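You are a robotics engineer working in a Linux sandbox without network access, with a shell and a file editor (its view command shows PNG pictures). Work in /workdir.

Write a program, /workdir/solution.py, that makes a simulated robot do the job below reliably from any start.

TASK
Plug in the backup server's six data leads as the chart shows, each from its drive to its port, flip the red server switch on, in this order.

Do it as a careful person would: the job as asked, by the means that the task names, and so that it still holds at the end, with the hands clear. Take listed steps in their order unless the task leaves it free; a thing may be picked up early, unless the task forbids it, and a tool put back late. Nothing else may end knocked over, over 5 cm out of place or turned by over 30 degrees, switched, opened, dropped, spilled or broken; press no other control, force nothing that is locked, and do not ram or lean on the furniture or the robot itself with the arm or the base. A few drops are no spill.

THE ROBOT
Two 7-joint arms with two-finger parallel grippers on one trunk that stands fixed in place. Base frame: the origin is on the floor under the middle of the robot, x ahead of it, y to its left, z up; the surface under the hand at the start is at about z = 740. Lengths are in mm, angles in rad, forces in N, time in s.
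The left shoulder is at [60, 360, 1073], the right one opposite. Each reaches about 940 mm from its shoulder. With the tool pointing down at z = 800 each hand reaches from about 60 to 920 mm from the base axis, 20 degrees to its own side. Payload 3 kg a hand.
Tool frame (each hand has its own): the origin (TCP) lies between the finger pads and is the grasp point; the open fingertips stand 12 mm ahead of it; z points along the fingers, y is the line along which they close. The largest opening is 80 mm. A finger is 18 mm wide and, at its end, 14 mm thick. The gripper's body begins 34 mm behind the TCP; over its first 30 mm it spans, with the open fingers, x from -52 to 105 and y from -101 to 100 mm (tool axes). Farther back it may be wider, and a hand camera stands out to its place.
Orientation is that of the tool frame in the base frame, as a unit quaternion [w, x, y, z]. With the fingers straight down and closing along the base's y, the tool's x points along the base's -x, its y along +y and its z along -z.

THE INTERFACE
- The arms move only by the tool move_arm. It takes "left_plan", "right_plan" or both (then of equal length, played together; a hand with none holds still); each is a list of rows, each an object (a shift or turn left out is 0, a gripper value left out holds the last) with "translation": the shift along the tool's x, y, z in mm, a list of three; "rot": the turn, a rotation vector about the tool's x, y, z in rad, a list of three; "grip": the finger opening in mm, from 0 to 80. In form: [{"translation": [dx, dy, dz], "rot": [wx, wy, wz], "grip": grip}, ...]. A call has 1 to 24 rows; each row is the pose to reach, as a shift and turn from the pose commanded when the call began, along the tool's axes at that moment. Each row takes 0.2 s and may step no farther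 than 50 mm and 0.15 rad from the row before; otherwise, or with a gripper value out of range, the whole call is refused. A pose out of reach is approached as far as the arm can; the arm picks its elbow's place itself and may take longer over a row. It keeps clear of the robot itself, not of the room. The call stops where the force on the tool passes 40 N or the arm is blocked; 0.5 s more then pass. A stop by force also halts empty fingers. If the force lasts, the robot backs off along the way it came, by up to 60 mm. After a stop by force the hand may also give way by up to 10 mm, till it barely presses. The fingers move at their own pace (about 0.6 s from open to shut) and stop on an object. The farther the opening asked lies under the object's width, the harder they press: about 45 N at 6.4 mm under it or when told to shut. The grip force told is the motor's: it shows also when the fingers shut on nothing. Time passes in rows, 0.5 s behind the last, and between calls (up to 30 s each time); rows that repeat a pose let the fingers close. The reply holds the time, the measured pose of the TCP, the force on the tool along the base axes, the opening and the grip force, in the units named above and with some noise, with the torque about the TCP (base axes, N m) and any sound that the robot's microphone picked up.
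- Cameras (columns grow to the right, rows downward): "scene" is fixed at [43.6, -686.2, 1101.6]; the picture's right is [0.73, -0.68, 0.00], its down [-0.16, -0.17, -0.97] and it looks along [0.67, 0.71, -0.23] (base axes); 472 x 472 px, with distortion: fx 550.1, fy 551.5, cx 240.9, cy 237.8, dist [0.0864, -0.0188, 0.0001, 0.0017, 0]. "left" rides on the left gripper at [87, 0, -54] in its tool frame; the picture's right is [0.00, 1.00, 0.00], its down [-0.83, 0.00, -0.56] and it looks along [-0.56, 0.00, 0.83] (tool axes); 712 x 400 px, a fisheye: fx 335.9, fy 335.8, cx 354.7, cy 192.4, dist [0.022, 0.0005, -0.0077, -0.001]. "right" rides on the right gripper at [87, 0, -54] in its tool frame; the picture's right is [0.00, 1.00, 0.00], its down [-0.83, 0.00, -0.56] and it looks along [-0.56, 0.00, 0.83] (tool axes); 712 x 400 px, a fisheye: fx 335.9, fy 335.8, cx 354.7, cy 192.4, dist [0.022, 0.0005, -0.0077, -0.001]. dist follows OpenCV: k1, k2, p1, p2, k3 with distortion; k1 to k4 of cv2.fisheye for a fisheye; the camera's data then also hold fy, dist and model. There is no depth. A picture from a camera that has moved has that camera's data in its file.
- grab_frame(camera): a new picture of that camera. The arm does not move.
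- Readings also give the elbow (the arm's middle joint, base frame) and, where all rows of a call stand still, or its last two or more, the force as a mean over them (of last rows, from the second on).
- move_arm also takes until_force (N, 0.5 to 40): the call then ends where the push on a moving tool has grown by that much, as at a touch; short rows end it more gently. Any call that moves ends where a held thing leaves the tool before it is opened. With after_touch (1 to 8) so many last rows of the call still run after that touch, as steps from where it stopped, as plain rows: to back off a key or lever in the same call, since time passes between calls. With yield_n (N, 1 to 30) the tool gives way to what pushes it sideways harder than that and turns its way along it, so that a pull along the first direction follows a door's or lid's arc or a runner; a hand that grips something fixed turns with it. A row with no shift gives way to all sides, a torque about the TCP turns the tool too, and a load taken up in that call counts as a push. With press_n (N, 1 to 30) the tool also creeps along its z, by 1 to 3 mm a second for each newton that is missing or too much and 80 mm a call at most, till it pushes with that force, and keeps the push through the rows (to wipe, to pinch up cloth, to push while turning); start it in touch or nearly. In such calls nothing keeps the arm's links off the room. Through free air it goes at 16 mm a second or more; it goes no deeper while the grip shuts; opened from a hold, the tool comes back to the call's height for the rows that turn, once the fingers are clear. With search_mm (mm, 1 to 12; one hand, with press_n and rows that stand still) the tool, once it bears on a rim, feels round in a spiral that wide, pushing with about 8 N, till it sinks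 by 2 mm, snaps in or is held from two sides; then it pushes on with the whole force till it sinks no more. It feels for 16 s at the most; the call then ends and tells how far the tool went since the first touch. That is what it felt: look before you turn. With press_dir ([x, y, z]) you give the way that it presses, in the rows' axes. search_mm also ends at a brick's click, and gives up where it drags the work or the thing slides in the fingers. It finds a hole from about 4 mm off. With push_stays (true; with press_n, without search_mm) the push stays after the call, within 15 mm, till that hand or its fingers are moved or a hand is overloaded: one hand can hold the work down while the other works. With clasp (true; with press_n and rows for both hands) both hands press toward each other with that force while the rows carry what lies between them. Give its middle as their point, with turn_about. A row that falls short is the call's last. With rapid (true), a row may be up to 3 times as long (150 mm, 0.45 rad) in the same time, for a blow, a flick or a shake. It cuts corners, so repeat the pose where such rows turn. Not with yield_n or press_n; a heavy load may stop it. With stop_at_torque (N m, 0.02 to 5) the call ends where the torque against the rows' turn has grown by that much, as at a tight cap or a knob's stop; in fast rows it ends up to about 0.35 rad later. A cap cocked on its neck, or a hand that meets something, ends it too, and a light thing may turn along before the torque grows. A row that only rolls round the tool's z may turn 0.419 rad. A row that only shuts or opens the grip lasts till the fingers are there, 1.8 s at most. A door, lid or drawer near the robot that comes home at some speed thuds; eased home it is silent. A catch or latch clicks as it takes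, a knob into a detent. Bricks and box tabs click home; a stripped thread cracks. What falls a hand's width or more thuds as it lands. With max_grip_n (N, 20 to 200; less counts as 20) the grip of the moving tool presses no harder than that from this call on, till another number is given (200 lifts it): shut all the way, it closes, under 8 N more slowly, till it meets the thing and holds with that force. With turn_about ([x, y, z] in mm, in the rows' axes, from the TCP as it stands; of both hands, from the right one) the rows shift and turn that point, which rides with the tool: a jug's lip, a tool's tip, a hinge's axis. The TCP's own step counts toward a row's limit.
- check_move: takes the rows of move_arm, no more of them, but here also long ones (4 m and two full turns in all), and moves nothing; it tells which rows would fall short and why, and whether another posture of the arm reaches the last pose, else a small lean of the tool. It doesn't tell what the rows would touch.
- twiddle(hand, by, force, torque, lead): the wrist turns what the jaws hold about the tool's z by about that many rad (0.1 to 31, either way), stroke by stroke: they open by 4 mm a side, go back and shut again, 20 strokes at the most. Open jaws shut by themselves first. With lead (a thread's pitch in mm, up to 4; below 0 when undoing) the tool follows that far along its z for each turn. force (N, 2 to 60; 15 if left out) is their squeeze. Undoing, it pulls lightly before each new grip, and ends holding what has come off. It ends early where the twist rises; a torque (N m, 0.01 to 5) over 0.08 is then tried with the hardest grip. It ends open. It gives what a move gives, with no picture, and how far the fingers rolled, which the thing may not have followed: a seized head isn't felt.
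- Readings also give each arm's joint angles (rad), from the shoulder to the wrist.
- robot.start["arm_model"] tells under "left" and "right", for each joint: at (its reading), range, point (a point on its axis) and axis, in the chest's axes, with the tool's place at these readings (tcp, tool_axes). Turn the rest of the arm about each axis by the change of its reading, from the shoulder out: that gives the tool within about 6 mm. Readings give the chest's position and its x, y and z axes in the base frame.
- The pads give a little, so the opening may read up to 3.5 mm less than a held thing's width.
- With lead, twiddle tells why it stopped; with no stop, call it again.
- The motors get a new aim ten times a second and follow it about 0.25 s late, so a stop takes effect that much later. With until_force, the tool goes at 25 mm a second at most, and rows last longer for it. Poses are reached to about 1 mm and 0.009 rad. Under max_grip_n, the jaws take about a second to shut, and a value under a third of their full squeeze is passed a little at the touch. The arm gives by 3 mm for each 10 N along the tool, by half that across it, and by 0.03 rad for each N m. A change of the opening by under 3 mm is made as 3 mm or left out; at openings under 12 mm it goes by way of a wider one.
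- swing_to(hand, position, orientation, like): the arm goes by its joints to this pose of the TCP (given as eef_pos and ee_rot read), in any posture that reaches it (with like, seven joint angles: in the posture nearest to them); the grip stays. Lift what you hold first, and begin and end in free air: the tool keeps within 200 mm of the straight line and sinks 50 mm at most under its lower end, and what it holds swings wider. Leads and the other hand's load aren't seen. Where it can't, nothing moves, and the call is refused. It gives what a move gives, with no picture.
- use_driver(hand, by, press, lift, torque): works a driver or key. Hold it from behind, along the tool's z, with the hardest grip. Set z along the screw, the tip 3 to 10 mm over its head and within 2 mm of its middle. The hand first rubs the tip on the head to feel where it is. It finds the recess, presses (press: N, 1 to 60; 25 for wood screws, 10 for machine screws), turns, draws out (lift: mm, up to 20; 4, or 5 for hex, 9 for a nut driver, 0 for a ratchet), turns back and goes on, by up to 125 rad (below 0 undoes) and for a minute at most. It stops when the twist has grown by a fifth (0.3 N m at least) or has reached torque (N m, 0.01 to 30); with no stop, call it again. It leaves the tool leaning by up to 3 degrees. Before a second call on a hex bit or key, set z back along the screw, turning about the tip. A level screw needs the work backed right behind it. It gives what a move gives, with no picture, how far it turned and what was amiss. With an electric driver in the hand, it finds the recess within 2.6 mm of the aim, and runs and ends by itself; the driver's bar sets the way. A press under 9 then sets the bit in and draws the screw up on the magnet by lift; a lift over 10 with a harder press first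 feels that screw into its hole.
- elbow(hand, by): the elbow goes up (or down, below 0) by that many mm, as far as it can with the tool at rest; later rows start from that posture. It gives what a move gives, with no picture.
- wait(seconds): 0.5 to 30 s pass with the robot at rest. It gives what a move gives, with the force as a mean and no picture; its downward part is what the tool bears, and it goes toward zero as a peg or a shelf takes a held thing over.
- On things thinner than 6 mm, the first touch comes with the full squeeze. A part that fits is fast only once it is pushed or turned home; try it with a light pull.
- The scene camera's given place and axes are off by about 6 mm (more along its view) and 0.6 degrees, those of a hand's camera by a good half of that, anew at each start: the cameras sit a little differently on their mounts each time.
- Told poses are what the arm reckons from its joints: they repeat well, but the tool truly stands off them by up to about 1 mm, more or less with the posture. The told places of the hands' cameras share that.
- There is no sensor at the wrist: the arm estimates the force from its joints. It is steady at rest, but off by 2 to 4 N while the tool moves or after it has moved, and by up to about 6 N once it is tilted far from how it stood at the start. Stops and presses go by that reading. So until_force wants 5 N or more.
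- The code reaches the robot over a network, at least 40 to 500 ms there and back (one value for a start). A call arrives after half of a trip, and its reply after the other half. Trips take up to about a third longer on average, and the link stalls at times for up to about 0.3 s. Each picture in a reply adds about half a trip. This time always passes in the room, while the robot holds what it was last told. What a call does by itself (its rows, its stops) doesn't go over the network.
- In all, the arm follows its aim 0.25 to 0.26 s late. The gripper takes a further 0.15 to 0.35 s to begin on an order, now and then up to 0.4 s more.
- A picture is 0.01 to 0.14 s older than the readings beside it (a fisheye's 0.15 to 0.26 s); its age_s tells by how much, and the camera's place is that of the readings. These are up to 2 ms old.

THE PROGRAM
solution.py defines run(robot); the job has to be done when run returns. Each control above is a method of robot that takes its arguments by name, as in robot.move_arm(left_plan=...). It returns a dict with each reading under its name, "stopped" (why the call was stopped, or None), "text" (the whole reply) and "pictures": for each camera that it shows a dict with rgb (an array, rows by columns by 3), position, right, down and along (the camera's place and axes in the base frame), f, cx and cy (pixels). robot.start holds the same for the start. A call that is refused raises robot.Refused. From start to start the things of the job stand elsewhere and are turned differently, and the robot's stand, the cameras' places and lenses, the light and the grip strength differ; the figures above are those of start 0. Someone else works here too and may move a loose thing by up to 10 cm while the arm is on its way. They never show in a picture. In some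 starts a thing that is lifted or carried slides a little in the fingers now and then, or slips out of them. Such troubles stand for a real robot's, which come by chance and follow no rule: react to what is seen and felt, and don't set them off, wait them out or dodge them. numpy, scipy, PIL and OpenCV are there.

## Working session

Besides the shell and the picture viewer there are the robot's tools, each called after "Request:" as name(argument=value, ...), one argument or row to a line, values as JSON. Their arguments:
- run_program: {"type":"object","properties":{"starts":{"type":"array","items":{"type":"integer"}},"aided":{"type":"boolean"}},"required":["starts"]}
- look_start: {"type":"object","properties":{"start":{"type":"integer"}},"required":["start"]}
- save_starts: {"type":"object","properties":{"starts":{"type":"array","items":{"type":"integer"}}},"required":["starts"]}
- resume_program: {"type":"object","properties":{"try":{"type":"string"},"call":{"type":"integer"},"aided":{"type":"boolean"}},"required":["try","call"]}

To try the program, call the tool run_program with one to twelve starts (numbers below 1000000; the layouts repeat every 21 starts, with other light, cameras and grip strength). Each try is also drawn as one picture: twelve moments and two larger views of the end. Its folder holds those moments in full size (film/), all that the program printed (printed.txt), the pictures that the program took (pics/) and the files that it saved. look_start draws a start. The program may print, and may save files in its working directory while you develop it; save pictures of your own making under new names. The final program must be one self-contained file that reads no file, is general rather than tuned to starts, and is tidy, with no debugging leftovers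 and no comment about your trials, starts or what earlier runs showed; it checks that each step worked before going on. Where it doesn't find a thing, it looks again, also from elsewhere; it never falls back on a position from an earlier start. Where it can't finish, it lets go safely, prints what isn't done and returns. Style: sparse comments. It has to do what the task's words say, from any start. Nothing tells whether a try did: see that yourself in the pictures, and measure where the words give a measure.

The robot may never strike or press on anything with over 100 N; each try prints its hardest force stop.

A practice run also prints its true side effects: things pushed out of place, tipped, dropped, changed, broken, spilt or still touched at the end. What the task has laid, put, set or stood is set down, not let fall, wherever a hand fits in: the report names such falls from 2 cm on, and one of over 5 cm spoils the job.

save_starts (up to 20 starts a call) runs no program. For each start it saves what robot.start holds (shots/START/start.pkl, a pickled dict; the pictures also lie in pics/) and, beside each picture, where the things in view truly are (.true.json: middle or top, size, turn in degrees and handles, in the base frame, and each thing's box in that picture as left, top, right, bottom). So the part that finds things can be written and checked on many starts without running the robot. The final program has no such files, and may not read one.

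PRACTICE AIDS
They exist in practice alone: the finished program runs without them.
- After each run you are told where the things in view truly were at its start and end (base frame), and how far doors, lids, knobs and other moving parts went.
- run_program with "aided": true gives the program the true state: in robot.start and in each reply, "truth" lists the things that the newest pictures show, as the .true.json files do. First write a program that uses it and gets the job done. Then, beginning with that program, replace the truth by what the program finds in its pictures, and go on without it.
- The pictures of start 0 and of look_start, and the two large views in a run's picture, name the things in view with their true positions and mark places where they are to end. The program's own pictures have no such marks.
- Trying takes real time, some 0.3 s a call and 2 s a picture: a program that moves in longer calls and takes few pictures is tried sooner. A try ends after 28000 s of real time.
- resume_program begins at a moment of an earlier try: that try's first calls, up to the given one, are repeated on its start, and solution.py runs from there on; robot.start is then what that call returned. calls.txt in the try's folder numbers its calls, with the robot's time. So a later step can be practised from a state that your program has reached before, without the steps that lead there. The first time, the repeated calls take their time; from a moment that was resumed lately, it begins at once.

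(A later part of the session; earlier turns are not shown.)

```bash
cd /workdir; grep -hE "^   # (LEAD|HANG|TWIST|AROUND|HELD|PRESS|SETBACK)" runs/024_start0/log.txt | sed 's/   # //; s/  */ /g; s/\[ /[/g' | cut -c1-110 | awk '{printf "%s%s", (/^(TWIST|PRESS)/? " | ":"\n"), $0}' | sed "s/PRESS//g; s/ {} //g; s/{'search_mm': 5}/S/g; s/depth //g" | cut -c1-260
```

```text
LEAD ('green', 2, 0) [True, False]
HANG 18 [9. 1. -2.] d[-0.5 1.3 -1.4] yaw1 tilt2/2 | TWIST -75
HANG 21 [5. 2. -4.] d[-1. 1.6 -0.9] yaw-1 tilt3/3 | TWIST 0
AROUND 23 moved [-1.4 0.1 0.1] d[-1.6 2.7 -0.4] yaw1 tilt3/3
HELD 24 right off [-1.1 0.2 0.1] lean 46 w 11.9 True d[-1.1 2. -0.6] yaw-0 tilt3/3
HANG 27 [-8. -1. 2.] d[0.4 0.5 -0.6] yaw-8 tilt12/14 | TWIST -125
HANG 30 [-4. 1. -1.] d[0.3 -1.4 -0.4] yaw2 tilt15/14 | TWIST 0
AROUND 32 moved [-2. -0. -0.4] d[-0.4 -3.1 0.6] yaw1 tilt15/14
HELD 33 left off [0.5 2.3 -0.9] lean 50 w 16.2 True d[-0.6 -2.7 0.8] yaw0 tilt15/14
SETBACK to_drive the plug slipped out of the left hand
HANG 36 [-5. -23. -79.] d[-0.2 -0.6 0.2] yaw29 tilt17/14 | TWIST 0
HANG 39 [-3. 5. -1.] d[0. -0.6 -1.5] yaw-6 tilt13/14 | TWIST -130
SETBACK catch a move ended early: out of reach
HANG 42 [-2. 3. -0.] d[0.5 -0.7 -1. ] yaw6 tilt15/13 | TWIST -35
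HANG 45 [-2. 3. 0.] d[0.9 -0.8 -0.3] yaw7 tilt15/13 | TWIST 145
HANG 48 [-0. 2. -0.] d[0. -1.4 -0.8] yaw-7 tilt13/13 | TWIST -130
HANG 51 [2. -0. 0.] d[0.5 -1.6 -0.3] yaw4 tilt14/13 | TWIST 0
AROUND 53 moved [-1.6 0.2 -0.7] d[0.6 -2.6 1.3] yaw4 tilt13/13
HELD 54 left off [0.5 2.3 -1.3] lean 50 w 16.2 True d[1.1 -2.2 1.4] yaw2 tilt13/13
HELD 55 left off [0.5 2.7 -1.4] lean 50 w 16.2 True d[-0.2 -3.2 -1.2] yaw1 tilt0/0 |  ()False 0.4 |  () S True 8.5
HELD 57 right off [-1.2 0. 0.3] lean 46 w 11.9 True d[0.6 0.7 -1.2] yaw0 tilt0/1 |  ()False 0.3 |  () S False 9.8 |  (0.08726646259971647,)False 9.4 |  (-0.17453292519943295,)False 8.8 |  (0.2617993877991494,)False 9.2 |  (-0.3490658503988659,)False 8.4
HELD 58 right off [-1. 0. -0.9] lean 45 w 11.9 True d[0.1 0.2 -0.6] yaw0 tilt1/2 |  ()True 9.0
LEAD ('yellow', 1, 3) [True, False]
HANG 66 [-8. -1. -1.] d[-0.1 -1.4 -1.5] yaw4 tilt3/2 | TWIST -45
HANG 72 [0. 1. -0.] d[0.2 -0.8 -0.9] yaw0 tilt2/2 | TWIST 0
AROUND 74 moved [-0.3 0.3 -0.1] d[-0.2 -1.9 -0.4] yaw-3 tilt2/2
HELD 75 left off [0.4 0.4 -0.5] lean 50 w 16.5 True d[-1.1 -2.1 -0.6] yaw-3 tilt2/2
HANG 78 [9. 0. -0.] d[-0.4 0.5 1.1] yaw-1 tilt14/13 | TWIST -85
HANG 81 [8. 2. -3.] d[-0.7 1.5 -0.8] yaw0 tilt14/13 | TWIST 90
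HANG 84 [2. -0. -0.] d[-1.2 1.1 -0.9] yaw-1 tilt14/13 | TWIST -90
HANG 87 [2. -0. -0.] d[-1.1 0.9 -0.7] yaw0 tilt14/13 | TWIST 85
SETBACK catch the yellow plug would not hang to suit
HANG 90 [2. 0. -0.] d[-1.3 1.2 -0.7] yaw-2 tilt15/13 | TWIST -90
HANG 93 [-2. 3. 0.] d[-0.1 0.8 -1.4] yaw0 tilt14/14 | TWIST 0
AROUND 95 moved [-3.1 0.5 -0.7] d[-1.1 1.2 -0.5] yaw0 tilt13/14
HELD 96 right off [-3.1 0. -1.7] lean 47 w 11.2 True d[-0.3 0.8 0.4] yaw1 tilt14/14
HELD 97 left off [0.5 0.9 -0.5] lean 50 w 16.2 True d[0.6 -2.8 -0.9] yaw-1 tilt0/0 |  ()True 9.4
HELD 99 right off [-3.7 -0. -0.8] lean 48 w 11.2 True d[-1. 0.3 -0.3] yaw-0 tilt0/0 |  ()True 8.8
LEAD ('red', 0, 1) [True, False]
HANG 106 [10. 3. 2.] d[-0.8 2.5 -1.3] yaw-2 tilt3/2 | TWIST -75
HANG 109 [10. 3. 2.] d[-0.6 1.6 -1.5] yaw-1 tilt3/3 | TWIST -75
SETBACK catch a move ended early: out of reach
HANG 112 [-5. 3. -1.] d[-0.5 1. -1. ] yaw1 tilt2/2 | TWIST 0
AROUND 114 moved [-1.7 -0. -0.8] d[-0.6 2.4 0.1] yaw0 tilt2/2
HELD 115 right off [-1.8 0. -1. ] lean 48 w 11.9 True d[-0.9 2.6 0.1] yaw0 tilt1/2
HANG 118 [-7. -1. 2.] d[0.2 0.1 -1.5] yaw-9 tilt16/16 | TWIST -130
HANG 121 [-2. 1. -2.] d[-1.7 -2.4 -1.3] yaw6 tilt16/15 | TWIST 0
AROUND 123 moved [-2. 0.3 -1. ] d[-0.5 -2.5 1.3] yaw-1 tilt16/15
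HELD 124 left off [0.5 1.1 -1.4] lean 50 w 16.2 True d[-0.4 -2.2 1.3] yaw-0 tilt16/15
HELD 125 left off [0.5 1.4 -1.3] lean 50 w 16.2 True d[0.1 -3.5 -1.7] yaw0 tilt0/1 |  ()True 9.6
HELD 127 right off [-1.5 0. -0.2] lean 48 w 11.9 True d[1.2 0.8 -0.6] yaw0 tilt0/1 |  ()False 0.0 |  () S True 8.5
LEAD ('blue', 3, 5) [True, False]
HANG 134 [8. 3. -1.] d[0.5 1.4 -0.6] yaw1 tilt2/2 | TWIST 70
HANG 137 [5. -1. -1.] d[0.2 -0.5 -1.4] yaw2 tilt3/3 | TWIST 0
AROUND 139 moved [-4.6 -0. -0.3] d[-1.9 -4.8 -0.9] yaw1 tilt3/3
AROUND 140 moved [0.3 -0.4 -0. ] d[-1.1 -4.3 -0.9] yaw0 tilt3/3
HELD 141 left off [0.4 0.6 -0.3] lean 47 w 11.9 True d[-0.7 -3.6 -1. ] yaw-0 tilt3/4
HANG 144 [-12. 4. 3.] d[-0.7 1.3 -1.5] yaw2 tilt11/13 | TWIST 130
HANG 147 [-6. 2. -0.] d[-0.9 1.1 -0.8] yaw3 tilt13/13 | TWIST 0
AROUND 149 moved [-0.9 -0.1 -0.2] d[-1.2 1.8 -0.3] yaw1 tilt13/13
HELD 150 right off [0. 0.7 -0.5] lean 50 w 16.2 True d[-1.4 1.9 -0.4] yaw1 tilt13/13
HELD 151 right off [0. 0.6 -0.8] lean 50 w 16.2 True d[-0.2 2.8 -0.1] yaw1 tilt0/0 |  ()True 8.9
HELD 153 left off [0.4 0.5 -0.1] lean 47 w 11.9 True d[3.7 0.1 -1.5] yaw0 tilt0/1 |  ()False 0.8 |  () S True 9.6
LEAD ('white', 4, 2) [True, False]
SETBACK pick the white plug was not taken
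HANG 166 [9. 6. -4.] d[1.7 -0.2 -0.4] yaw-0 tilt5/3 | TWIST 20
HANG 169 [-1. 2. -2.] d[-1.4 5.3 -2.5] yaw-2 tilt4/3 | TWIST 0
AROUND 171 moved [4. 0.8 -1. ] d[-0.7 1.9 -1.3] yaw-3 tilt3/2
HELD 172 right off [0.1 -3.6 -1.1] lean 50 w 17.2 True d[-1.3 2.7 -1. ] yaw-0 tilt3/3
HANG 178 [-2. -13. -0.] d[2.4 0.8 -0.7] yaw-4 tilt17/14 | TWIST 50
HANG 181 [-5. -11. -3.] d[-0.9 -8.4 -4.3] yaw5 tilt17/14 | TWIST -185
HANG 184 [-7. -13. 3.] d[-4.4 -4.4 0.4] yaw12 tilt43/14 | TWIST 175
HANG 187 [-1. -9. 2.] d[0.5 -0.6 -0.6] yaw2 tilt14/14 | TWIST 0
AROUND 189 moved [4.7 1.1 1.1] d[4. 0.2 0. ] yaw7 tilt14/14
HELD 190 left off [3.6 0.4 5.7] lean 48 w 11.2 False d[-0.8 -1.7 -0.9] yaw0 tilt15/15
HANG 193 [-2. -4. -1.] d[0.1 -1.1 -0.8] yaw2 tilt14/14 | TWIST 0
AROUND 195 moved [-6.8 -0. -0.4] d[-3.1 -6.6 0.2] yaw-1 tilt14/14
AROUND 196 moved [4.7 -0.8 -0.5] d[-0.4 -1.1 0.5] yaw-3 tilt13/14
HELD 197 left off [2.9 0.6 -0.5] lean 47 w 11.9 True d[-0.3 -1.8 -0.9] yaw-0 tilt14/14
HELD 198 right off [0.1 -3.7 -1. ] lean 50 w 17.2 True d[-0.9 2.3 -0.8] yaw-0 tilt0/1 |  ()False 0.6 |  () S True 10.0
HELD 200 left off [3.5 0.7 -2.4] lean 47 w 11.9 True d[-0.3 -0.4 1.1] yaw-0 tilt0/0 |  ()True 7.2
LEAD ('purple', 5, 4) [True, False]
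HANG 207 [-5. 4. -0.] no truth | TWIST 30
HANG 210 [-2. -2. -0.] no truth | TWIST 0
AROUND 212 moved [-1.7 -0.2 -0.2] no truth
HELD 213 left off [-1.9 0.6 -0.6] lean 48 w 11.9 True no truth
HANG 216 [4. 6. 4.] no truth | TWIST 85
HANG 222 [-3. 4. -2.] no truth | TWIST 0
AROUND 224 moved [0.1 1. 0.1] no truth
HELD 225 right off [0. 0.7 -0.4] lean 50 w 16.2 True no truth
HELD 226 right off [0. 1. -0.4] lean 50 w 16.2 True no truth |  ()False 0.6 |  () S False 7.7 |  (0.08726646259971647,)False 8.0 |  (-0.17453292519943295,)True 8.2
HELD 228 left off [-1.5 0.8 -0.4] lean 48 w 11.9 True no truth |  ()False 0.7 |  () S True 9.5
```

View /workdir/runs/024_start0/film.png

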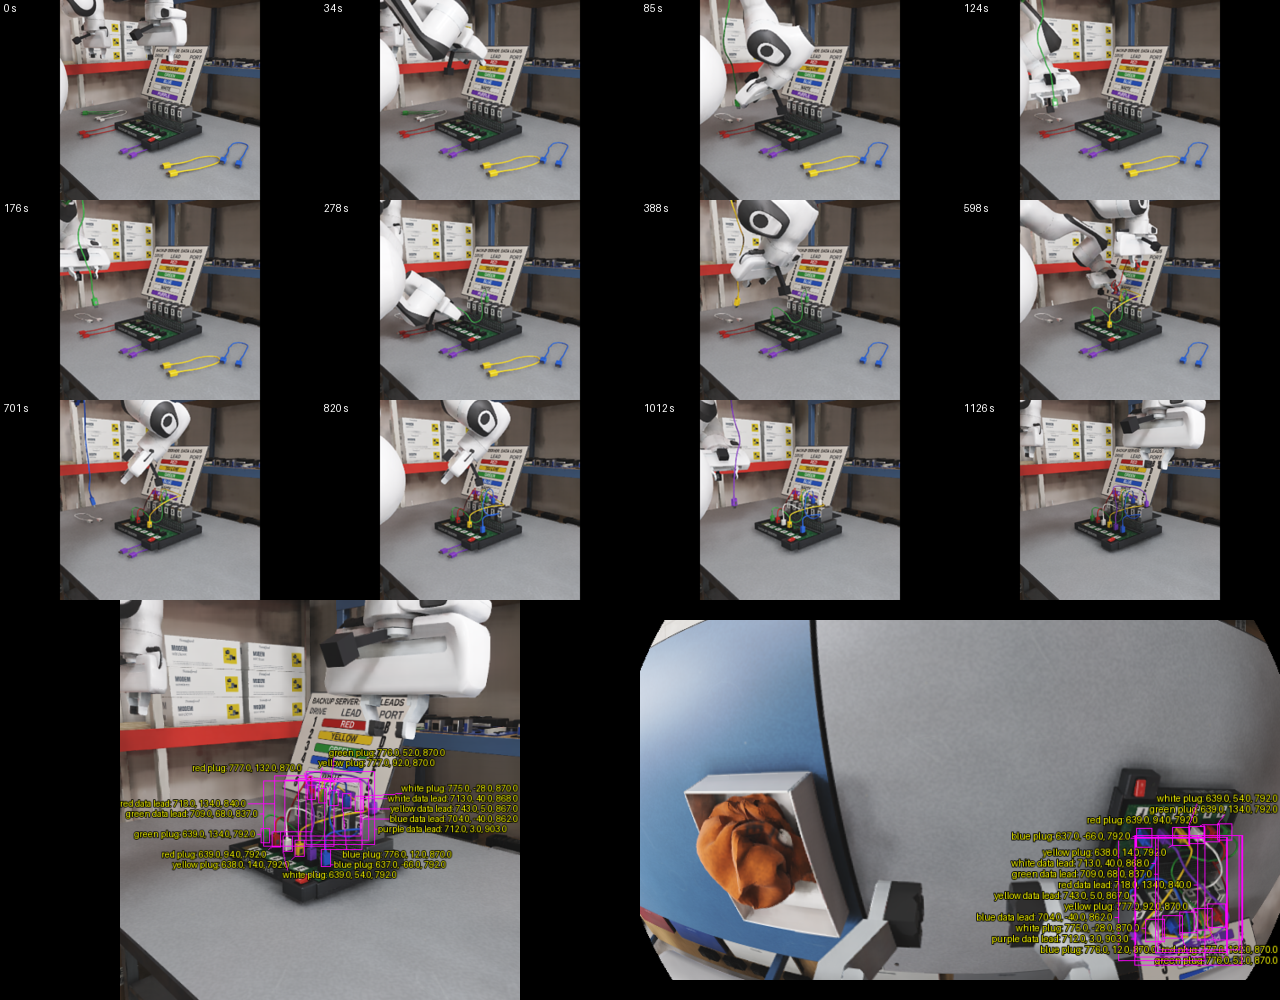

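```bash
cd /workdir && ls && wc -l src/*.py && cat src/a_core.py
```

```text
__pycache__
dev
pics
runs
shots
solution.py
src
start0
v
  304 src/a_core.py
  217 src/b_server.py
  184 src/c_plug.py
   46 src/d_room.py
   60 src/e_room.py
  369 src/f_lead.py
 1180 total
"""Plug the backup server's data leads in as its chart shows, then switch it on."""
import cv2
import numpy as np
from scipy.ndimage import map_coordinates
from scipy.optimize import linear_sum_assignment
from scipy.spatial.transform import Rotation

cv2.setNumThreads(1)

X, Y, Z = np.eye(3)
DEG = np.pi / 180
HANDS = ("left", "right")
OUT = {"left": 1, "right": -1}
OTHER = {"left": "right", "right": "left"}
TABLE = 740.0
HUES = {"red": 0, "yellow": 48, "green": 128, "blue": 218, "purple": 276}


class Setback(Exception):
    """A step did not work, and the state has to be looked at anew."""


def unit(v):
    v = np.asarray(v, float)
    return v / (np.linalg.norm(v, axis=-1, keepdims=True) + 1e-12)


def turn(v):
    return Rotation.from_rotvec(v).as_matrix()


def rotvec(R):
    return Rotation.from_matrix(R).as_rotvec()


def wrap(angle, period=2 * np.pi):
    return (angle + period / 2) % period - period / 2


def attitude(heading, lean=0.0):
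    """Fingers down, leaning toward the camera's side, which at heading 0 faces the robot."""
    return turn(Z * heading) @ turn(-Y * lean) @ np.diag([-1.0, 1.0, -1.0])


def outward(hand, degrees=90):
    """The heading that turns a hand's camera so far toward its own side."""
    return -OUT[hand] * degrees * DEG


def heading_of(R):
    return np.arctan2(-R[0, 1], R[1, 1])


def spread_of(hand, R):
    """How far a hand's camera is turned toward its own side, in degrees, along the wrist's range."""
    return wrap(-OUT[hand] * heading_of(R) / DEG - 80, 360) + 80


def blend(hand, a, b, s):
    """A pose part of the way from a to b that keeps within the wrist's range."""
    ha, hb = (outward(hand, spread_of(hand, R)) for R in (a[1], b[1]))
    Ra, Rb = turn(-Z * ha) @ a[1], turn(-Z * hb) @ b[1]
    R = turn(Z * (ha + s * (hb - ha))) @ Ra @ turn(s * rotvec(Ra.T @ Rb))
    return a[0] + s * (b[0] - a[0]), R


def sample(image, uv):
    """Values at pixel places of any shape; zero outside the picture."""
    at = [uv[..., 1], uv[..., 0]]
    if image.ndim == 2:
        return map_coordinates(image, at, order=1)
    return np.stack([map_coordinates(image[..., k], at, order=1) for k in range(image.shape[2])], -1)


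def hue_map(rgb, colour):
    """How much each pixel looks like a coloured lead, from 0 to 1."""
    hsv = cv2.cvtColor(rgb.astype(np.float32) / 255, cv2.COLOR_RGB2HSV)
    near = np.clip((30 - abs(wrap(hsv[..., 0] - HUES[colour], 360))) / 10, 0, 1)
    return near * np.clip((hsv[..., 1] - 0.25) / 0.3, 0, 1) * np.clip((hsv[..., 2] - 0.05) / 0.05, 0, 1)


class Frame:
    """A place and axes."""

    def __init__(self, origin, R):
        self.origin, self.R = np.asarray(origin, float), R

    def __call__(self, *points):
        return np.asarray(points if len(points) > 1 else points[0], float) @ self.R.T + self.origin

    def local(self, points):
        return (points - self.origin) @ self.R

    def carry(self, inner):
        """A frame that is given in this one's axes."""
        return Frame(self(inner.origin), self.R @ inner.R)

    def inner(self, outer):
        return Frame(self.local(outer.origin), self.R.T @ outer.R)

    def nudged(self, shift, spin):
        return Frame(self.origin + shift, turn(spin) @ self.R)

    @property
    def yaw(self):
        return heading_of(self.R)


class View:
    """A picture with its camera."""

    def __init__(self, picture, hand=None):
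        self.rgb = np.asarray(picture["rgb"])
        self.hand = hand
        u, _, vt = np.linalg.svd(np.array([picture[k] for k in ("right", "down", "along")], float).T)
        self.told = np.array(picture["position"], float), u @ vt
        self.pos, self.R = self.told
        self.f = np.array([picture["f"], picture.get("fy", picture["f"])])
        self.c = np.array([picture["cx"], picture["cy"]])
        self.k = np.array(picture.get("dist", np.zeros(5)), float)
        self.fisheye = picture.get("model") == "fisheye"

    def correct(self, error):
        pos, R = self.told
        self.pos, self.R = pos + R @ error[:3], R @ turn(error[3:])
        return self

    def pixel(self, q):
        k = self.k
        if self.fisheye:
            r = np.hypot(q[..., 0], q[..., 1]) + 1e-9
            t = np.minimum(np.arctan2(r, q[..., 2]), 1.4)
            s = t * t
            gain = t * (1 + s * (k[0] + s * (k[1] + s * (k[2] + s * k[3])))) / r
            return q[..., :2] * gain[..., None] * self.f + self.c
        m = q[..., :2] / np.maximum(q[..., 2:], 1.0)
        s = np.minimum((m * m).sum(-1, keepdims=True), 1.0)
        return m * (1 + s * (k[0] + s * k[1])) * self.f + self.c

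    def project(self, points):
        return self.pixel((np.asarray(points, float) - self.pos) @ self.R)

    def rays(self, uv):
        """The directions in which a fisheye's pixels look."""
        m, k = (uv - self.c) / self.f, self.k
        t = d = np.linalg.norm(m, axis=-1, keepdims=True) + 1e-9
        for _ in range(4):
            s = t * t
            t = d / (1 + s * (k[0] + s * (k[1] + s * (k[2] + s * k[3]))))
        return np.concatenate([m * np.sin(t) / d, np.cos(t)], -1) @ self.R.T

    def slope(self, points):
        """Pixels moved per mm along the base axes, for each point: n x 3 x 2."""
        return (self.project(points[:, None] + 0.1 * np.eye(3)) - self.project(points)[:, None]) / 0.1

    def inside(self, uv, margin=4):
        h, w = self.rgb.shape[:2]
        return (uv > margin).all(-1) & (uv < [w - 1 - margin, h - 1 - margin]).all(-1)

    def flat(self, corner, across, down, size, image=None):
        """The picture as it would lie on a plane."""
        cols, rows = np.meshgrid(np.arange(size[0]), np.arange(size[1]))
        uv = self.project(corner + cols[..., None] * across + rows[..., None] * down).astype(np.float32)
        return cv2.remap(self.rgb if image is None else image, uv[..., 0], uv[..., 1], cv2.INTER_LINEAR)


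class Arms:
    """Moves, readings and pictures of both hands."""

    def __init__(self, robot):
        self.robot = robot
        self.read = robot.start
        self.aim = {h: self.pose(h) for h in HANDS}
        self.error = {h: np.zeros(6) for h in HANDS}
        self.gripped = {}
        self.sounds = []
        self.mount = {}
        for h in HANDS:
            view = View(robot.start["pictures"][h])
            p, R = self.pose(h)
            self.mount[h] = R.T @ (view.pos - p), R.T @ view.R

    def pose(self, hand):
        w, x, y, z = self.read[hand + "_ee_rot"]
        return np.array(self.read[hand + "_eef_pos"], float), Rotation.from_quat([x, y, z, w]).as_matrix()

    def width(self, hand):
        return self.read[hand + "_grip_width"]

    def call(self, name, **arguments):
        try:
            self.read = getattr(self.robot, name)(**arguments)
        except self.robot.Refused as why:
            raise Setback(f"{name} was refused: {why}")
        self.sounds += [line for line in self.read["text"].split("\n") if line.startswith("heard")]
        return not self.read["stopped"] and "short by" not in self.read["text"]

    def settle(self, *hands):
        """Take the measured poses as the commanded ones, as the robot does after a stop."""
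        for h in hands:
            self.aim[h] = self.pose(h)

    def check_hold(self):
        slipped = [h for h, width in self.gripped.items() if self.width(h) < min(width - 3, 8) or self.width(h) < 1]
        self.gripped = {h: self.width(h) for h in self.gripped if self.width(h) >= 1}
        if slipped:
            raise Setback(f"the plug slipped out of the {slipped[0]} hand")

    def force(self, hand):
        return np.array(self.read[hand + "_wrist_force"], float)

    def reaches(self, hand, *poses):
        report = self.robot.check_move(**{hand + "_plan": self.rows(hand, poses)})["text"]
        return "short" not in report

    def rows(self, hand, poses):
        p0, R0 = self.aim[hand]
        return [{"translation": (R0.T @ (p - p0)).tolist(), "rot": rotvec(R0.T @ R).tolist()} for p, R in poses]

    def travel(self, paths, step=45.0, grip=None, rest=0, must=True, **options):
        """Take the hands through their lists of poses together; tells whether they arrived."""
        poses = {h: [] for h in paths}
        last = {h: self.aim[h] for h in paths}
        for goals in zip(*paths.values()):
            legs = [(h, last[h], goal) for h, goal in zip(paths, goals)]
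            length = max(np.linalg.norm(b[0] - a[0]) for _, a, b in legs)
            angle = max(np.linalg.norm(rotvec(blend(*leg, s)[1].T @ blend(*leg, s + 0.01)[1]))
                        for leg in legs for s in (0, 0.5, 0.99)) * 100
            n = int(max(length / step, angle / 0.14)) + 1
            for h, a, b in legs:
                poses[h] += [blend(h, a, b, (i + 1) / n) for i in range(n)]
                last[h] = b
        total = len(poses[h]) + rest
        size = -(-total // -(-total // 20))
        for first in range(0, total, size):
            part = {h: (poses[h] + [last[h]] * rest)[first:first + size] for h in paths}
            plans = {h + "_plan": self.rows(h, part[h]) for h in paths}
            if grip is not None:
                for plan in plans.values():
                    plan[0]["grip"] = float(grip)
            arrived = self.call("move_arm", **plans, **options)
            self.aim.update({h: part[h][-1] for h in paths})
            if not arrived:
                self.settle(*paths)
            self.check_hold()
            if not arrived:
                if must:
                    raise Setback(f"a move ended early: {self.read['stopped'] or 'out of reach'}")
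                return False
            for h in paths:
                if OUT[h] * self.read[h + "_elbow"][1] > 520:
                    self.call("elbow", hand=h, by=200)
        return True

    def move(self, hand, *poses, **options):
        return self.travel({hand: list(poses)}, **options)

    def swing(self, hand, pose, like):
        x, y, z, w = Rotation.from_matrix(pose[1]).as_quat()
        try:
            arrived = self.call("swing_to", hand=hand, position=pose[0].tolist(), orientation=[w, x, y, z], like=like)
        except Setback:
            return False
        self.aim[hand] = pose if arrived else self.pose(hand)
        self.check_hold()
        return arrived

    def shift(self, hand, by, **options):
        p, R = self.aim[hand]
        return self.move(hand, (p + by, R), **options)

    def open(self, hand, opening):
        self.gripped.pop(hand, None)
        self.move(hand, self.aim[hand], grip=opening, rest=2, must=False)

    def shut(self, hand):
        self.move(hand, self.aim[hand], grip=0, rest=2, must=False)
        if self.width(hand) >= 1:
            self.gripped[hand] = self.width(hand)
        return self.width(hand)

    def wait(self, seconds):
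        self.call("wait", seconds=seconds)
        self.check_hold()

    def look(self, hand):
        picture = self.robot.grab_frame(camera=hand)["pictures"][hand]
        return View(picture, hand).correct(self.error[hand])

    def tool_of(self, view):
        """The frame of the hand that took a picture."""
        offset, axes = self.mount[view.hand]
        R = view.told[1] @ axes.T
        return Frame(view.told[0] - R @ offset, R)

    def facing(self, hand, eye, target):
        """The hand's pose that puts its camera at the eye, looking at the target."""
        along = unit(target - eye)
        right = unit(np.cross(Z, along))
        offset, axes = self.mount[hand]
        R = np.array([right, np.cross(along, right), along]).T @ axes.T
        return eye - R @ offset, R
```

```bash
cd /workdir && cat src/f_lead.py
```

```text
class End:
    """One end of a lead: its socket, and the heading and grip of the hand that serves it."""

    def __init__(self, server, socket, sideways_for=None):
        self.socket = socket
        self.wide = sideways_for is not None
        self.heading = server.yaw + (outward(sideways_for) if self.wide else 0)
        self.grip = grip_frame(self.wide, (50 if self.wide else 47) * DEG)
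        self.seated = False

    def plug(self, server, height=-SEAT):
        """The plug upright, with its tip so high over the socket's rim."""
        return server.carry(Frame(self.socket + (TIP + height) * Z, np.diag([1.0, -1.0, -1.0])))


class Lead:
    """One lead and its way from the table into its sockets, an end in each hand."""

    def __init__(self, room, colour, drive, port):
        self.room, self.arms, self.server, self.colour = room, room.arms, room.server, colour
        self.driver = "left" if drive < 3 else "right"
        self.porter = OTHER[self.driver]
        self.ends = {self.driver: End(self.server, DRIVES[drive], self.driver), self.porter: End(self.server, PORTS[port])}
        end = self.ends[self.driver]
        pose = tool_for(end.plug(self.server), end.grip, end.heading)
        if gap(pose, room.chart, CHART_BOXES) < 6 or not self.arms.reaches(self.driver, pose):
            self.ends[self.driver] = End(self.server, DRIVES[drive])
        self.spot = np.array([np.clip(self.server(-110, 0, 0)[0], 365, 400), 0, 930])
        self.held = {}
        self.empty = {}
        self.shunned = []

    def ready(self, hand):
        """Whether a hand holds its plug so that it can be put in."""
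        end = self.ends[hand]
        if hand not in self.arms.gripped or abs(self.arms.width(hand) - (16.2 if end.wide else 11.2)) > 1.6:
            return False
        off = end.grip.inner(self.held[hand])
        return abs(off.origin[2]) < 5 and np.linalg.norm(off.origin[:2]) < 6 and off.R[2, 2] > np.cos(10 * DEG)

    def on_table(self, view):
        def allowed(places):
            free = (places[..., 0] > 300) & (places[..., 0] < 900) & (abs(places[..., 1]) < 640)
            return free & ~(hidden(view.pos, places, self.server, SERVER_BOXES) | hidden(view.pos, places, self.room.chart, CHART_BOXES))

        return [plug for share, plug in lying_plugs(view, self.colour, allowed) if share > 0.5]

    def best_pick(self, plugs, hands=HANDS):
        """The (hand, pose, plug) that leaves the most room, or None."""
        options = []
        for plug in plugs:
            axis = unit(plug.R[:, 2] * [1, 1, 0])
            flat = Frame(plug.origin * [1, 1, 0] + (TABLE + 6) * Z, np.array([np.cross(Z, axis), Z, axis]).T)
            R = attitude(np.arctan2(-axis[1], -axis[0]))
            failures = sum(np.linalg.norm(plug.origin - place) < 15 for place in self.shunned)
            for roll in (0, -4, 4):
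                rolled = turn(axis * roll * DEG) @ R
                pose = flat.origin - rolled[:, 2] * (9 + abs(roll) / 4), rolled
                room = self.room.clearance(pose)
                for hand in hands:
                    side = np.clip(OUT[hand] * self.server.local(plug.origin)[1], -100, 100)
                    if room > 3 and side > -100:
                        options.append((min(room, 15) - abs(roll) + side / 10 - 20 * failures - abs(pose[0][1]) / 200, hand, pose, plug))
        for _, hand, pose, plug in sorted(options, key=lambda o: -o[0]):
            if self.arms.reaches(hand, (pose[0] + 80 * Z, pose[1]), pose):
                return hand, pose, plug
        return None

    def search(self):
        choice = self.best_pick([plug for hand in HANDS for plug in self.on_table(self.arms.look(hand))])
        for x, y in ((400, 350), (680, 400), (420, 80)):
            for hand in HANDS:
                if choice is None:
                    target = np.array([x, y * OUT[hand], TABLE])
                    choice = self.best_pick(self.on_table(self.room.view_from(hand, target + [-90, 0, 320], target)))
                    self.room.park(hand)
        if choice is None:
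            raise Setback(f"no {self.colour} plug was found within reach")
        return choice

    def pick(self):
        """Take one of the plugs off the table."""
        arms = self.arms
        self.room.park(*HANDS)
        hand, pose, plug = self.search()
        arms.move(hand, (pose[0] * [1, 1, 0] + 1000 * Z, pose[1]), grip=25)
        for _ in range(4):
            arms.move(hand, (pose[0] + 80 * Z, pose[1]), rest=2)
            choice = self.best_pick(self.on_table(arms.look(hand)), [hand])
            if choice is None:
                break
            moved = np.linalg.norm(choice[1][0] - pose[0])
            _, pose, plug = choice
            if moved < 12:
                arms.move(hand, (pose[0] + 22 * Z, pose[1]), step=30)
                if arms.move(hand, pose, rest=1, until_force=12, must=False) and 9.5 < arms.shut(hand) < 18.2:
                    self.held[hand] = Frame(*pose).inner(plug)
                    return
                arms.open(hand, 25)
                break
        self.shunned.append(plug.origin)
        raise Setback(f"the {self.colour} plug was not taken")

    def hang_pose(self, hand):
        """Where a hand must be for the lead's other plug to hang at the spot."""
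        R = attitude(outward(hand))
        drop = 355 if lean_of(self.held[hand]) > 70 * DEG else 320
        return self.spot + 67 * R[:, 0] + drop * Z, R

    def hoist(self, hand):
        """Lift the lead beside the server till it hangs free, and bring it to the spot."""
        arms = self.arms
        (p, R), top = arms.aim[hand], self.hang_pose(hand)
        if p[2] < 1150:
            clear = p + 60 * Z + 50 * R[:, 0] * (p[2] < 800)
            y = OUT[hand] * np.clip(OUT[hand] * p[1], max(240 + OUT[hand] * self.server.origin[1], 200), 400)
            beside = np.array([self.spot[0], y, 0])
            arms.move(hand, (clear, R), (beside + 1050 * Z, blend(hand, (p, R), top, 0.5)[1]), (beside + top[0][2] * Z, top[1]), step=30)
        if np.linalg.norm((arms.aim[hand][0] - self.spot)[:2]) > 120:
            arms.move(hand, top, step=20)

    def circle(self, hand):
        """Three pictures of the spot, beginning with the nearer end."""
        headings = sorted((146, 123, 100), key=lambda degrees: -degrees * np.sign(spread_of(hand, self.arms.aim[hand][1]) - 115))
        views = {degrees: self.room.view_from(hand, self.spot + 195 * attitude(outward(hand, degrees))[:, 0] + 55 * Z, self.spot + 10 * Z)
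                 for degrees in headings}
        return [views[degrees] for degrees in sorted(views)]

    def hanging(self, hand):
        """The hanging plug, and the pictures that show it with their edges."""
        arms, holder = self.arms, OTHER[hand]
        for _ in range(3):
            if self.colour == "white" and hand not in self.empty:
                pose = arms.aim[holder]
                arms.shift(holder, 200 * OUT[holder] * Y, step=25)
                self.empty[hand] = self.circle(hand)
                arms.move(holder, pose, step=20, rest=5)
            views = self.circle(hand)
            if self.colour == "white":
                masks = [(view, change_map(view, before)) for view, before in zip(views, self.empty[hand])]
            else:
                masks = [(view, hue_map(view.rgb, self.colour)) for view in views]
            edges = [(view, edge_map(view, self.colour)) for view in views]
            plug, shares = hanging_plug(masks, edges, self.spot, (60, 60, 39))
            if shares.min() > 0.45 and shares.mean() > 0.6:
                return plug, edges
        self.empty.clear()
        raise Setback(f"the hanging {self.colour} plug was not seen")

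    def twist_for(self, hand, plug):
        """How the holder should turn the hanging plug: to face the other hand, with any kink leaning away from it."""
        grip, holder = self.ends[hand].grip, OTHER[hand]
        options = []
        for sign in (1, -1):
            R = plug.R @ np.diag([sign, sign, 1]) @ grip.R.T
            toward = max(grip_axes(R, grip)[0, 2] / DEG - 3, 0)
            for degrees in np.arange(-355, 360, 5):
                facing = spread_of(hand, turn(Z * degrees * DEG) @ R)
                holding = spread_of(holder, self.arms.aim[holder][1]) - OUT[holder] * degrees
                if 97 < facing < 143 and -68 < holding < 245:
                    options.append((toward + 2 * (degrees != 0) + abs(degrees) / 200 + abs(facing - 117) / 15, degrees * DEG))
        return min(options)[1]

    def present(self, hand):
        """Have the holder bring the hanging plug to the spot, turned to suit this hand."""
        arms, holder = self.arms, OTHER[hand]
        for _ in range(4):
            plug, sights = self.hanging(hand)
            twist = self.twist_for(hand, plug)
            if twist == 0 and np.linalg.norm(plug.origin - self.spot) < 35:
                return plug, sights
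            p, R = arms.aim[holder]
            count = int(abs(twist) / 0.13) + 4
            path = []
            for s in np.arange(1, count + 1) / count:
                spin = turn(Z * twist * s)
                place = plug.origin + s * (self.spot - plug.origin) + spin @ (p - plug.origin)
                path.append((np.minimum(place, [np.inf, np.inf, 1300]), spin @ R))
            arms.move(holder, *path, rest=8)
        raise Setback(f"the {self.colour} plug would not hang to suit")

    def catch(self, hand):
        """Take the plug that hangs from the other hand."""
        arms, grip = self.arms, self.ends[hand].grip
        arms.move(hand, (self.spot + [30, 200 * OUT[hand], 80], attitude(outward(hand, 120), 35 * DEG)), grip=50)
        plug, sights = self.present(hand)
        p, R = tool_for(plug, grip, outward(hand, 120))
        arms.move(hand, (p + 45 * grip_axes(R, grip)[0], R), step=30, rest=2)
        view = arms.look(hand)
        plug, _ = fit_plug(sights + [(view, edge_map(view, self.colour))], plug, [3, 3, 3, 0.1, 0.1, 0.2], (4, 3, 2, 2))
        for _ in range(3):
            p, R = tool_for(plug, grip, outward(hand, 120))
            arms.move(hand, (p, R), step=12, rest=3)
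            plug = self.between_fingers(hand, plug)
            self.held[hand] = Frame(*arms.pose(hand)).inner(plug)
            off = grip_axes(np.eye(3), grip) @ (self.held[hand].origin - grip.origin)
            if off[0] > -3.5 and abs(off[2]) < 2:
                break
        if off[0] < -6 or arms.shut(hand) < 1:
            arms.open(hand, 50)
            arms.shift(hand, 60 * grip_axes(R, grip)[0], step=20)
            raise Setback(f"the hanging {self.colour} plug was missed")
        self.inspect(hand)

    def between_fingers(self, hand, plug):
        view = self.arms.look(hand)
        image = edge_map(view, self.colour)
        ray, axes = unit(plug.origin - view.pos), grip_axes(self.arms.aim[hand][1], self.ends[hand].grip)
        shifts = lattice(np.arange(-4, 19, 2), np.arange(-5, 5.1, 0.5), np.arange(-6, 4.1, 0.5)) @ [ray, axes[1], axes[2]]
        return fit_plug([(view, image)], slide_plug(view, image, plug, shifts), [2, 2, 2, 0.02, 0.02, 0.02], (3, 2, 2))[0]

    def inspect(self, hand):
        """See how the plug sits in the fingers."""
        view = self.arms.look(hand)
        image, tool, wide = edge_map(view, self.colour), self.arms.tool_of(view), self.ends[hand].wide
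        plug = tool.carry(Frame(self.held[hand].origin * [1, 0, 1], grip_frame(wide, lean_of(self.held[hand])).R))

        def clear_of_pads(points):
            x, y, z = tool.local(points).T
            return (abs(y) < 4) | ((z + 54) / (87 - x) > 66 / 78 + 0.02)

        ray, axes = unit(plug.origin - view.pos), grip_axes(tool.R, self.held[hand])
        shifts = lattice([0], np.arange(-1, 1.1, 0.5), np.arange(-8, 8.1, 0.5)) @ [ray, axes[1], axes[2]]
        spread = [0.6, 1.5, 2, 0.02, 0.01, 0.01] if wide else [1.5, 0.6, 2, 0.01, 0.02, 0.01]
        plug, _ = fit_plug([(view, image)], slide_plug(view, image, plug, shifts, clear_of_pads), spread, (4, 3, 2, 2), clear_of_pads)
        self.held[hand] = tool.inner(plug)
        return view

    def abreast(self, hand):
        return self.spot + [0, 110 * OUT[hand], 160], attitude(outward(hand), 25 * DEG)

    def come_abreast(self):
        """Bring the hands side by side, with the lead slack between them."""
        upper = max(HANDS, key=lambda h: self.arms.aim[h][0][2])
        p, R = self.hang_pose(upper)
        if self.arms.aim[upper][0][2] > 1200:
            self.arms.move(upper, (p - 50 * Z, R))
        self.arms.travel({h: [self.abreast(h)] for h in HANDS}, step=25)

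    def let_hang(self, hand):
        """With both ends held: bring one hand under the other and let its plug go."""
        arms, holder = self.arms, OTHER[hand]
        if arms.aim[hand][0][2] > arms.aim[holder][0][2] - 200:
            self.come_abreast()
            low = self.spot + 25 * Z, attitude(outward(hand, 105), np.clip(lean_of(self.held[hand]), LEAN, 70 * DEG))
            arms.travel({hand: [low], holder: [self.hang_pose(holder)]}, step=25)
        arms.open(hand, 50)
        arms.move(hand, (self.spot + [30, 130 * OUT[hand], 30], attitude(outward(hand, 110), LEAN)), step=30)

    def fetch(self):
        """Get each end into its hand, in the grip that its socket needs."""
        for _ in range(10):
            holders = sorted(self.arms.gripped, key=lambda h: self.arms.aim[h][0][2])
            unready = [h for h in holders if not self.ready(h)]
            if not holders:
                self.pick()
            elif len(holders) == 1:
                self.hoist(holders[0])
                self.catch(OTHER[holders[0]])
            elif unready:
                self.let_hang(unready[0])
            else:
                return
        raise Setback(f"the {self.colour} plugs could not be gripped well")

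    def over(self, hand, height):
        """The hand's pose that has the tip of its plug so high over the socket."""
        end = self.ends[hand]
        return tool_for(end.plug(self.server, height), self.held[hand], end.heading)

    def aside(self):
        """Where the port's hand waits while the other is at the drive."""
        v = self.ends[self.driver].socket[1] + 200 * OUT[self.porter]
        return self.server(70, v, 1040), attitude(outward(self.porter))

    def to_drive(self):
        driver, porter = self.driver, self.porter
        p, R = self.over(driver, 130)
        self.come_abreast()
        self.arms.travel({driver: [(p, attitude(outward(driver), 20 * DEG))], porter: [self.aside()]}, step=30)
        self.arms.move(driver, self.over(driver, 100), self.over(driver, 20), step=25, rest=2)

    def to_port(self):
        hand = self.porter
        end, front = self.ends[hand], self.server.R[:, 0]
        p, R = self.over(hand, 20)
        self.arms.move(hand, (p - 70 * front + 190 * Z, attitude(end.heading, 10 * DEG)), (p - 70 * front + 50 * Z, R), step=30)
        self.arms.move(hand, (p, R), step=15, rest=2)

    def depth(self, hand):
        tip = Frame(*self.arms.pose(hand))(self.held[hand](TIP * Z))
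        return (self.ends[hand].socket - self.server.local(tip))[2]

    def press(self, hand, rock=0.0, **options):
        """Push the plug down, rocking it about its tip; tells whether it snapped in."""
        arms, heard = self.arms, len(self.arms.sounds)
        rows = [{"rot": [0, rock * min(1, (i + 1) / 3), 0]} for i in range(7)]
        if rock:
            options["turn_about"] = self.held[hand](TIP * Z).tolist()
        arms.call("move_arm", **{hand + "_plan": rows}, press_n=25, press_dir=(-arms.aim[hand][1][2]).tolist(), **options)
        arms.settle(hand)
        return any("snap" in sound for sound in arms.sounds[heard:])

    def insert(self, hand):
        arms, end = self.arms, self.ends[hand]
        for _ in range(3):
            self.inspect(hand)
            if not self.ready(hand):
                break
            arms.move(hand, self.over(hand, 8), self.over(hand, 2), step=8, rest=2)
            free = arms.force(hand)
            end.seated = self.press(hand) or self.depth(hand) < 2 and self.press(hand, search_mm=5)
            for rock in (5, -10, 15, -20):
                if not end.seated and self.depth(hand) > 2:
                    end.seated = self.press(hand, rock * DEG)
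            arms.shift(hand, 0.45 * (arms.force(hand) - free), rest=1, must=False)
            arms.settle(hand)
            if end.seated:
                return self.leave(hand)
            arms.shift(hand, 15 * Z, step=8)
            arms.move(hand, self.over(hand, 20), rest=2)
        raise Setback(f"the {self.colour} plug did not go in")

    def leave(self, hand):
        """Let go of a seated plug and draw back from it."""
        arms = self.arms
        arms.open(hand, arms.width(hand) + 14)
        arms.settle(hand)
        p, R = arms.aim[hand]
        back = p - 45 * R[:, 2]
        arms.move(hand, (back, R), step=15)
        arms.look(hand)
        high = (back - 40 * R[:, 2]) * [1, 1, 0] + 1040 * Z
        arms.move(hand, (high, attitude(heading_of(R), 15 * DEG)), step=35)
        self.room.park(hand)

    def withdraw(self):
        """Get both hands up into free air after a setback."""
        arms = self.arms
        for hand in HANDS:
            p, R = arms.aim[hand]
            if hand not in arms.gripped:
                arms.move(hand, (p - 40 * R[:, 2], R), (p * [1, 1, 0] - 40 * R[:, 2] + max(p[2], 1000) * Z, R), must=False)
                self.room.park(hand)
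            elif p[2] < 930:
                arms.move(hand, (p * [1, 1, 0] + 930 * Z, R), step=25, must=False)

    def connect(self):
        """Seat both ends, from whatever state the lead is in; tells whether that worked."""
        drive, port = self.ends[self.driver], self.ends[self.porter]
        for attempt in range(4):
            try:
                if attempt:
                    self.withdraw()
                if not drive.seated:
                    self.fetch()
                    self.to_drive()
                    self.insert(self.driver)
                if not self.ready(self.porter):
                    return False
                if not port.seated:
                    self.to_port()
                    self.insert(self.porter)
                return True
            except Setback as why:
                print(f"{self.arms.read['time']:.0f} s: {why}")
        return False
```

```bash
cd /workdir && cat src/d_room.py src/e_room.py
```

```text
HAND_BOXES = [((-9, -30, -34), (9, 30, 12)), ((-20, -101, -100), (20, 101, -34)), ((-53, -21, -89), (-25, 21, -47)),
              ((77, -21, -79), (109, 21, -47)), ((-55, -55, -320), (55, 55, -100))]
HAND_POINTS = np.vstack([lattice(*[np.linspace(a, b, (b - a) // 10 + 2) for a, b in zip(*box)]) for box in HAND_BOXES])
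CHART_BOXES = [((0, -215, -120), (20, 215, 280))]
SHELF = 670.0
LEAN = 48 * DEG
EASY_POSTURE = [0, -0.3, 0, 2.4, 0, 1.2, 0]


def gap(pose, frame, boxes):
    """How far a hand in this pose stays from the boxes."""
    points = frame.local(Frame(*pose)(HAND_POINTS))
    return min(np.linalg.norm(points - np.clip(points, low, high), axis=1).min() for low, high in boxes)


def hidden(eye, places, frame, boxes):
    """Which places lie in or behind the boxes."""
    eye = frame.local(eye)
    rays = frame.local(places) - eye + 1e-6
    covered = False
    for low, high in boxes:
        a, b = (low - eye - 3) / rays, (high - eye + 3) / rays
        covered = covered | (np.minimum(a, b).max(-1).clip(0) < np.maximum(a, b).min(-1).clip(None, 1))
    return covered


def grip_frame(wide, lean):
    """Where a plug sits in the tool's frame when it is gripped by its width, or else by its thickness."""
    axis, near = np.array([np.sin(lean), 0, np.cos(lean)]), np.array([np.cos(lean), 0, -np.sin(lean)])
    return Frame(7.5 * axis - 5 * near, np.array([Y, -near, axis] if wide else [near, Y, axis]).T)


def lean_of(grip):
    return np.arctan2(grip.R[0, 2], grip.R[2, 2])


def grip_axes(R, grip):
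    """For a tool with these axes: the ways from its plug toward the camera, across the fingers, and toward the tip."""
    return (R @ turn(Y * lean_of(grip))).T


def tool_for(plug, grip, heading=0.0):
    """The hand's pose that has a plug in this grip; of the two, the one nearer to the heading."""
    both = [plug.R @ np.diag([s, s, 1]) @ grip.R.T for s in (1, -1)]
    R = min(both, key=lambda R: abs(wrap(heading_of(R) - heading)))
    return plug.origin - R @ grip.origin, R
class Room:
    """The robot with what it knows of the server and the chart."""

    def __init__(self, robot):
        self.arms = Arms(robot)
        self.server = self.chart = None

    def park(self, *hands):
        """Take empty hands up to their own sides, with the elbows upright."""
        for hand in hands:
            pose = np.array([470.0, 350.0 * OUT[hand], 1070.0]), attitude(0, -8 * DEG)
            if not self.arms.swing(hand, pose, EASY_POSTURE):
                self.arms.move(hand, pose, must=False)
                self.arms.swing(hand, pose, EASY_POSTURE)

    def clearance(self, pose):
        to_shelf = SHELF - abs(Frame(*pose)(HAND_POINTS)[:, 1]).max()
        return min(gap(pose, self.server, SERVER_BOXES), gap(pose, self.chart, CHART_BOXES), to_shelf)

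    def view_from(self, hand, eye, target):
        self.arms.move(hand, self.arms.facing(hand, eye, target), rest=2)
        return self.arms.look(hand)

    def survey(self):
        """Find the server and the chart, calibrate the cameras on the labels, and read the chart."""
        arms = self.arms
        server = spot_server([arms.look(h) for h in HANDS])
        self.park(*HANDS)
        for hand, y in (("left", 100), ("right", -150), ("right", 0)):
            if server is None:
                server = spot_server([self.view_from(hand, np.array([430, y, 1120]), np.array([600, y, TABLE]))])
                self.park(hand)
        if server is None:
            raise Setback("the server was not found")
        views, boards = [], []
        for hand in HANDS:
            o = OUT[hand]
            for eye, target in (((50, 250 * o, 940), (80, 60 * o, 820)), ((0, 60 * o, 1000), (110, 40 * o, 840)),
                                ((-150, 40 * o, 860), (0, 20 * o, 795)), ((-170, 20 * o, 960), (40, 0, 800))):
                views.append(self.view_from(hand, *server(eye, target)))
                if len(views) < 3:
                    server = align_server(views, server)
            boards.append(self.view_from(hand, *server((-110, 70 * o, 1020), (300, 70 * o, 975))))
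            self.park(hand)
        self.server, arms.error, share = calibrate(views, align_server(views, server, 5))
        if share < 0.1:
            raise Setback("the server's labels were not found")
        labels = views[2:4] + views[6:]
        for hand in HANDS * 2:
            view = boards.pop(0).correct(arms.error[hand])
            self.chart = find_chart(view, self.server) or self.chart
            rows = self.chart and read_chart(view, self.chart, labels, self.server)
            if rows:
                return rows
            middle = self.chart(0, 0, 125) if self.chart else self.server(300, 200 * OUT[hand], 975)
            boards.append(self.view_from(hand, middle + [-390, 0, 70], middle))
            self.park(hand)
        raise Setback("the chart could not be read")
```

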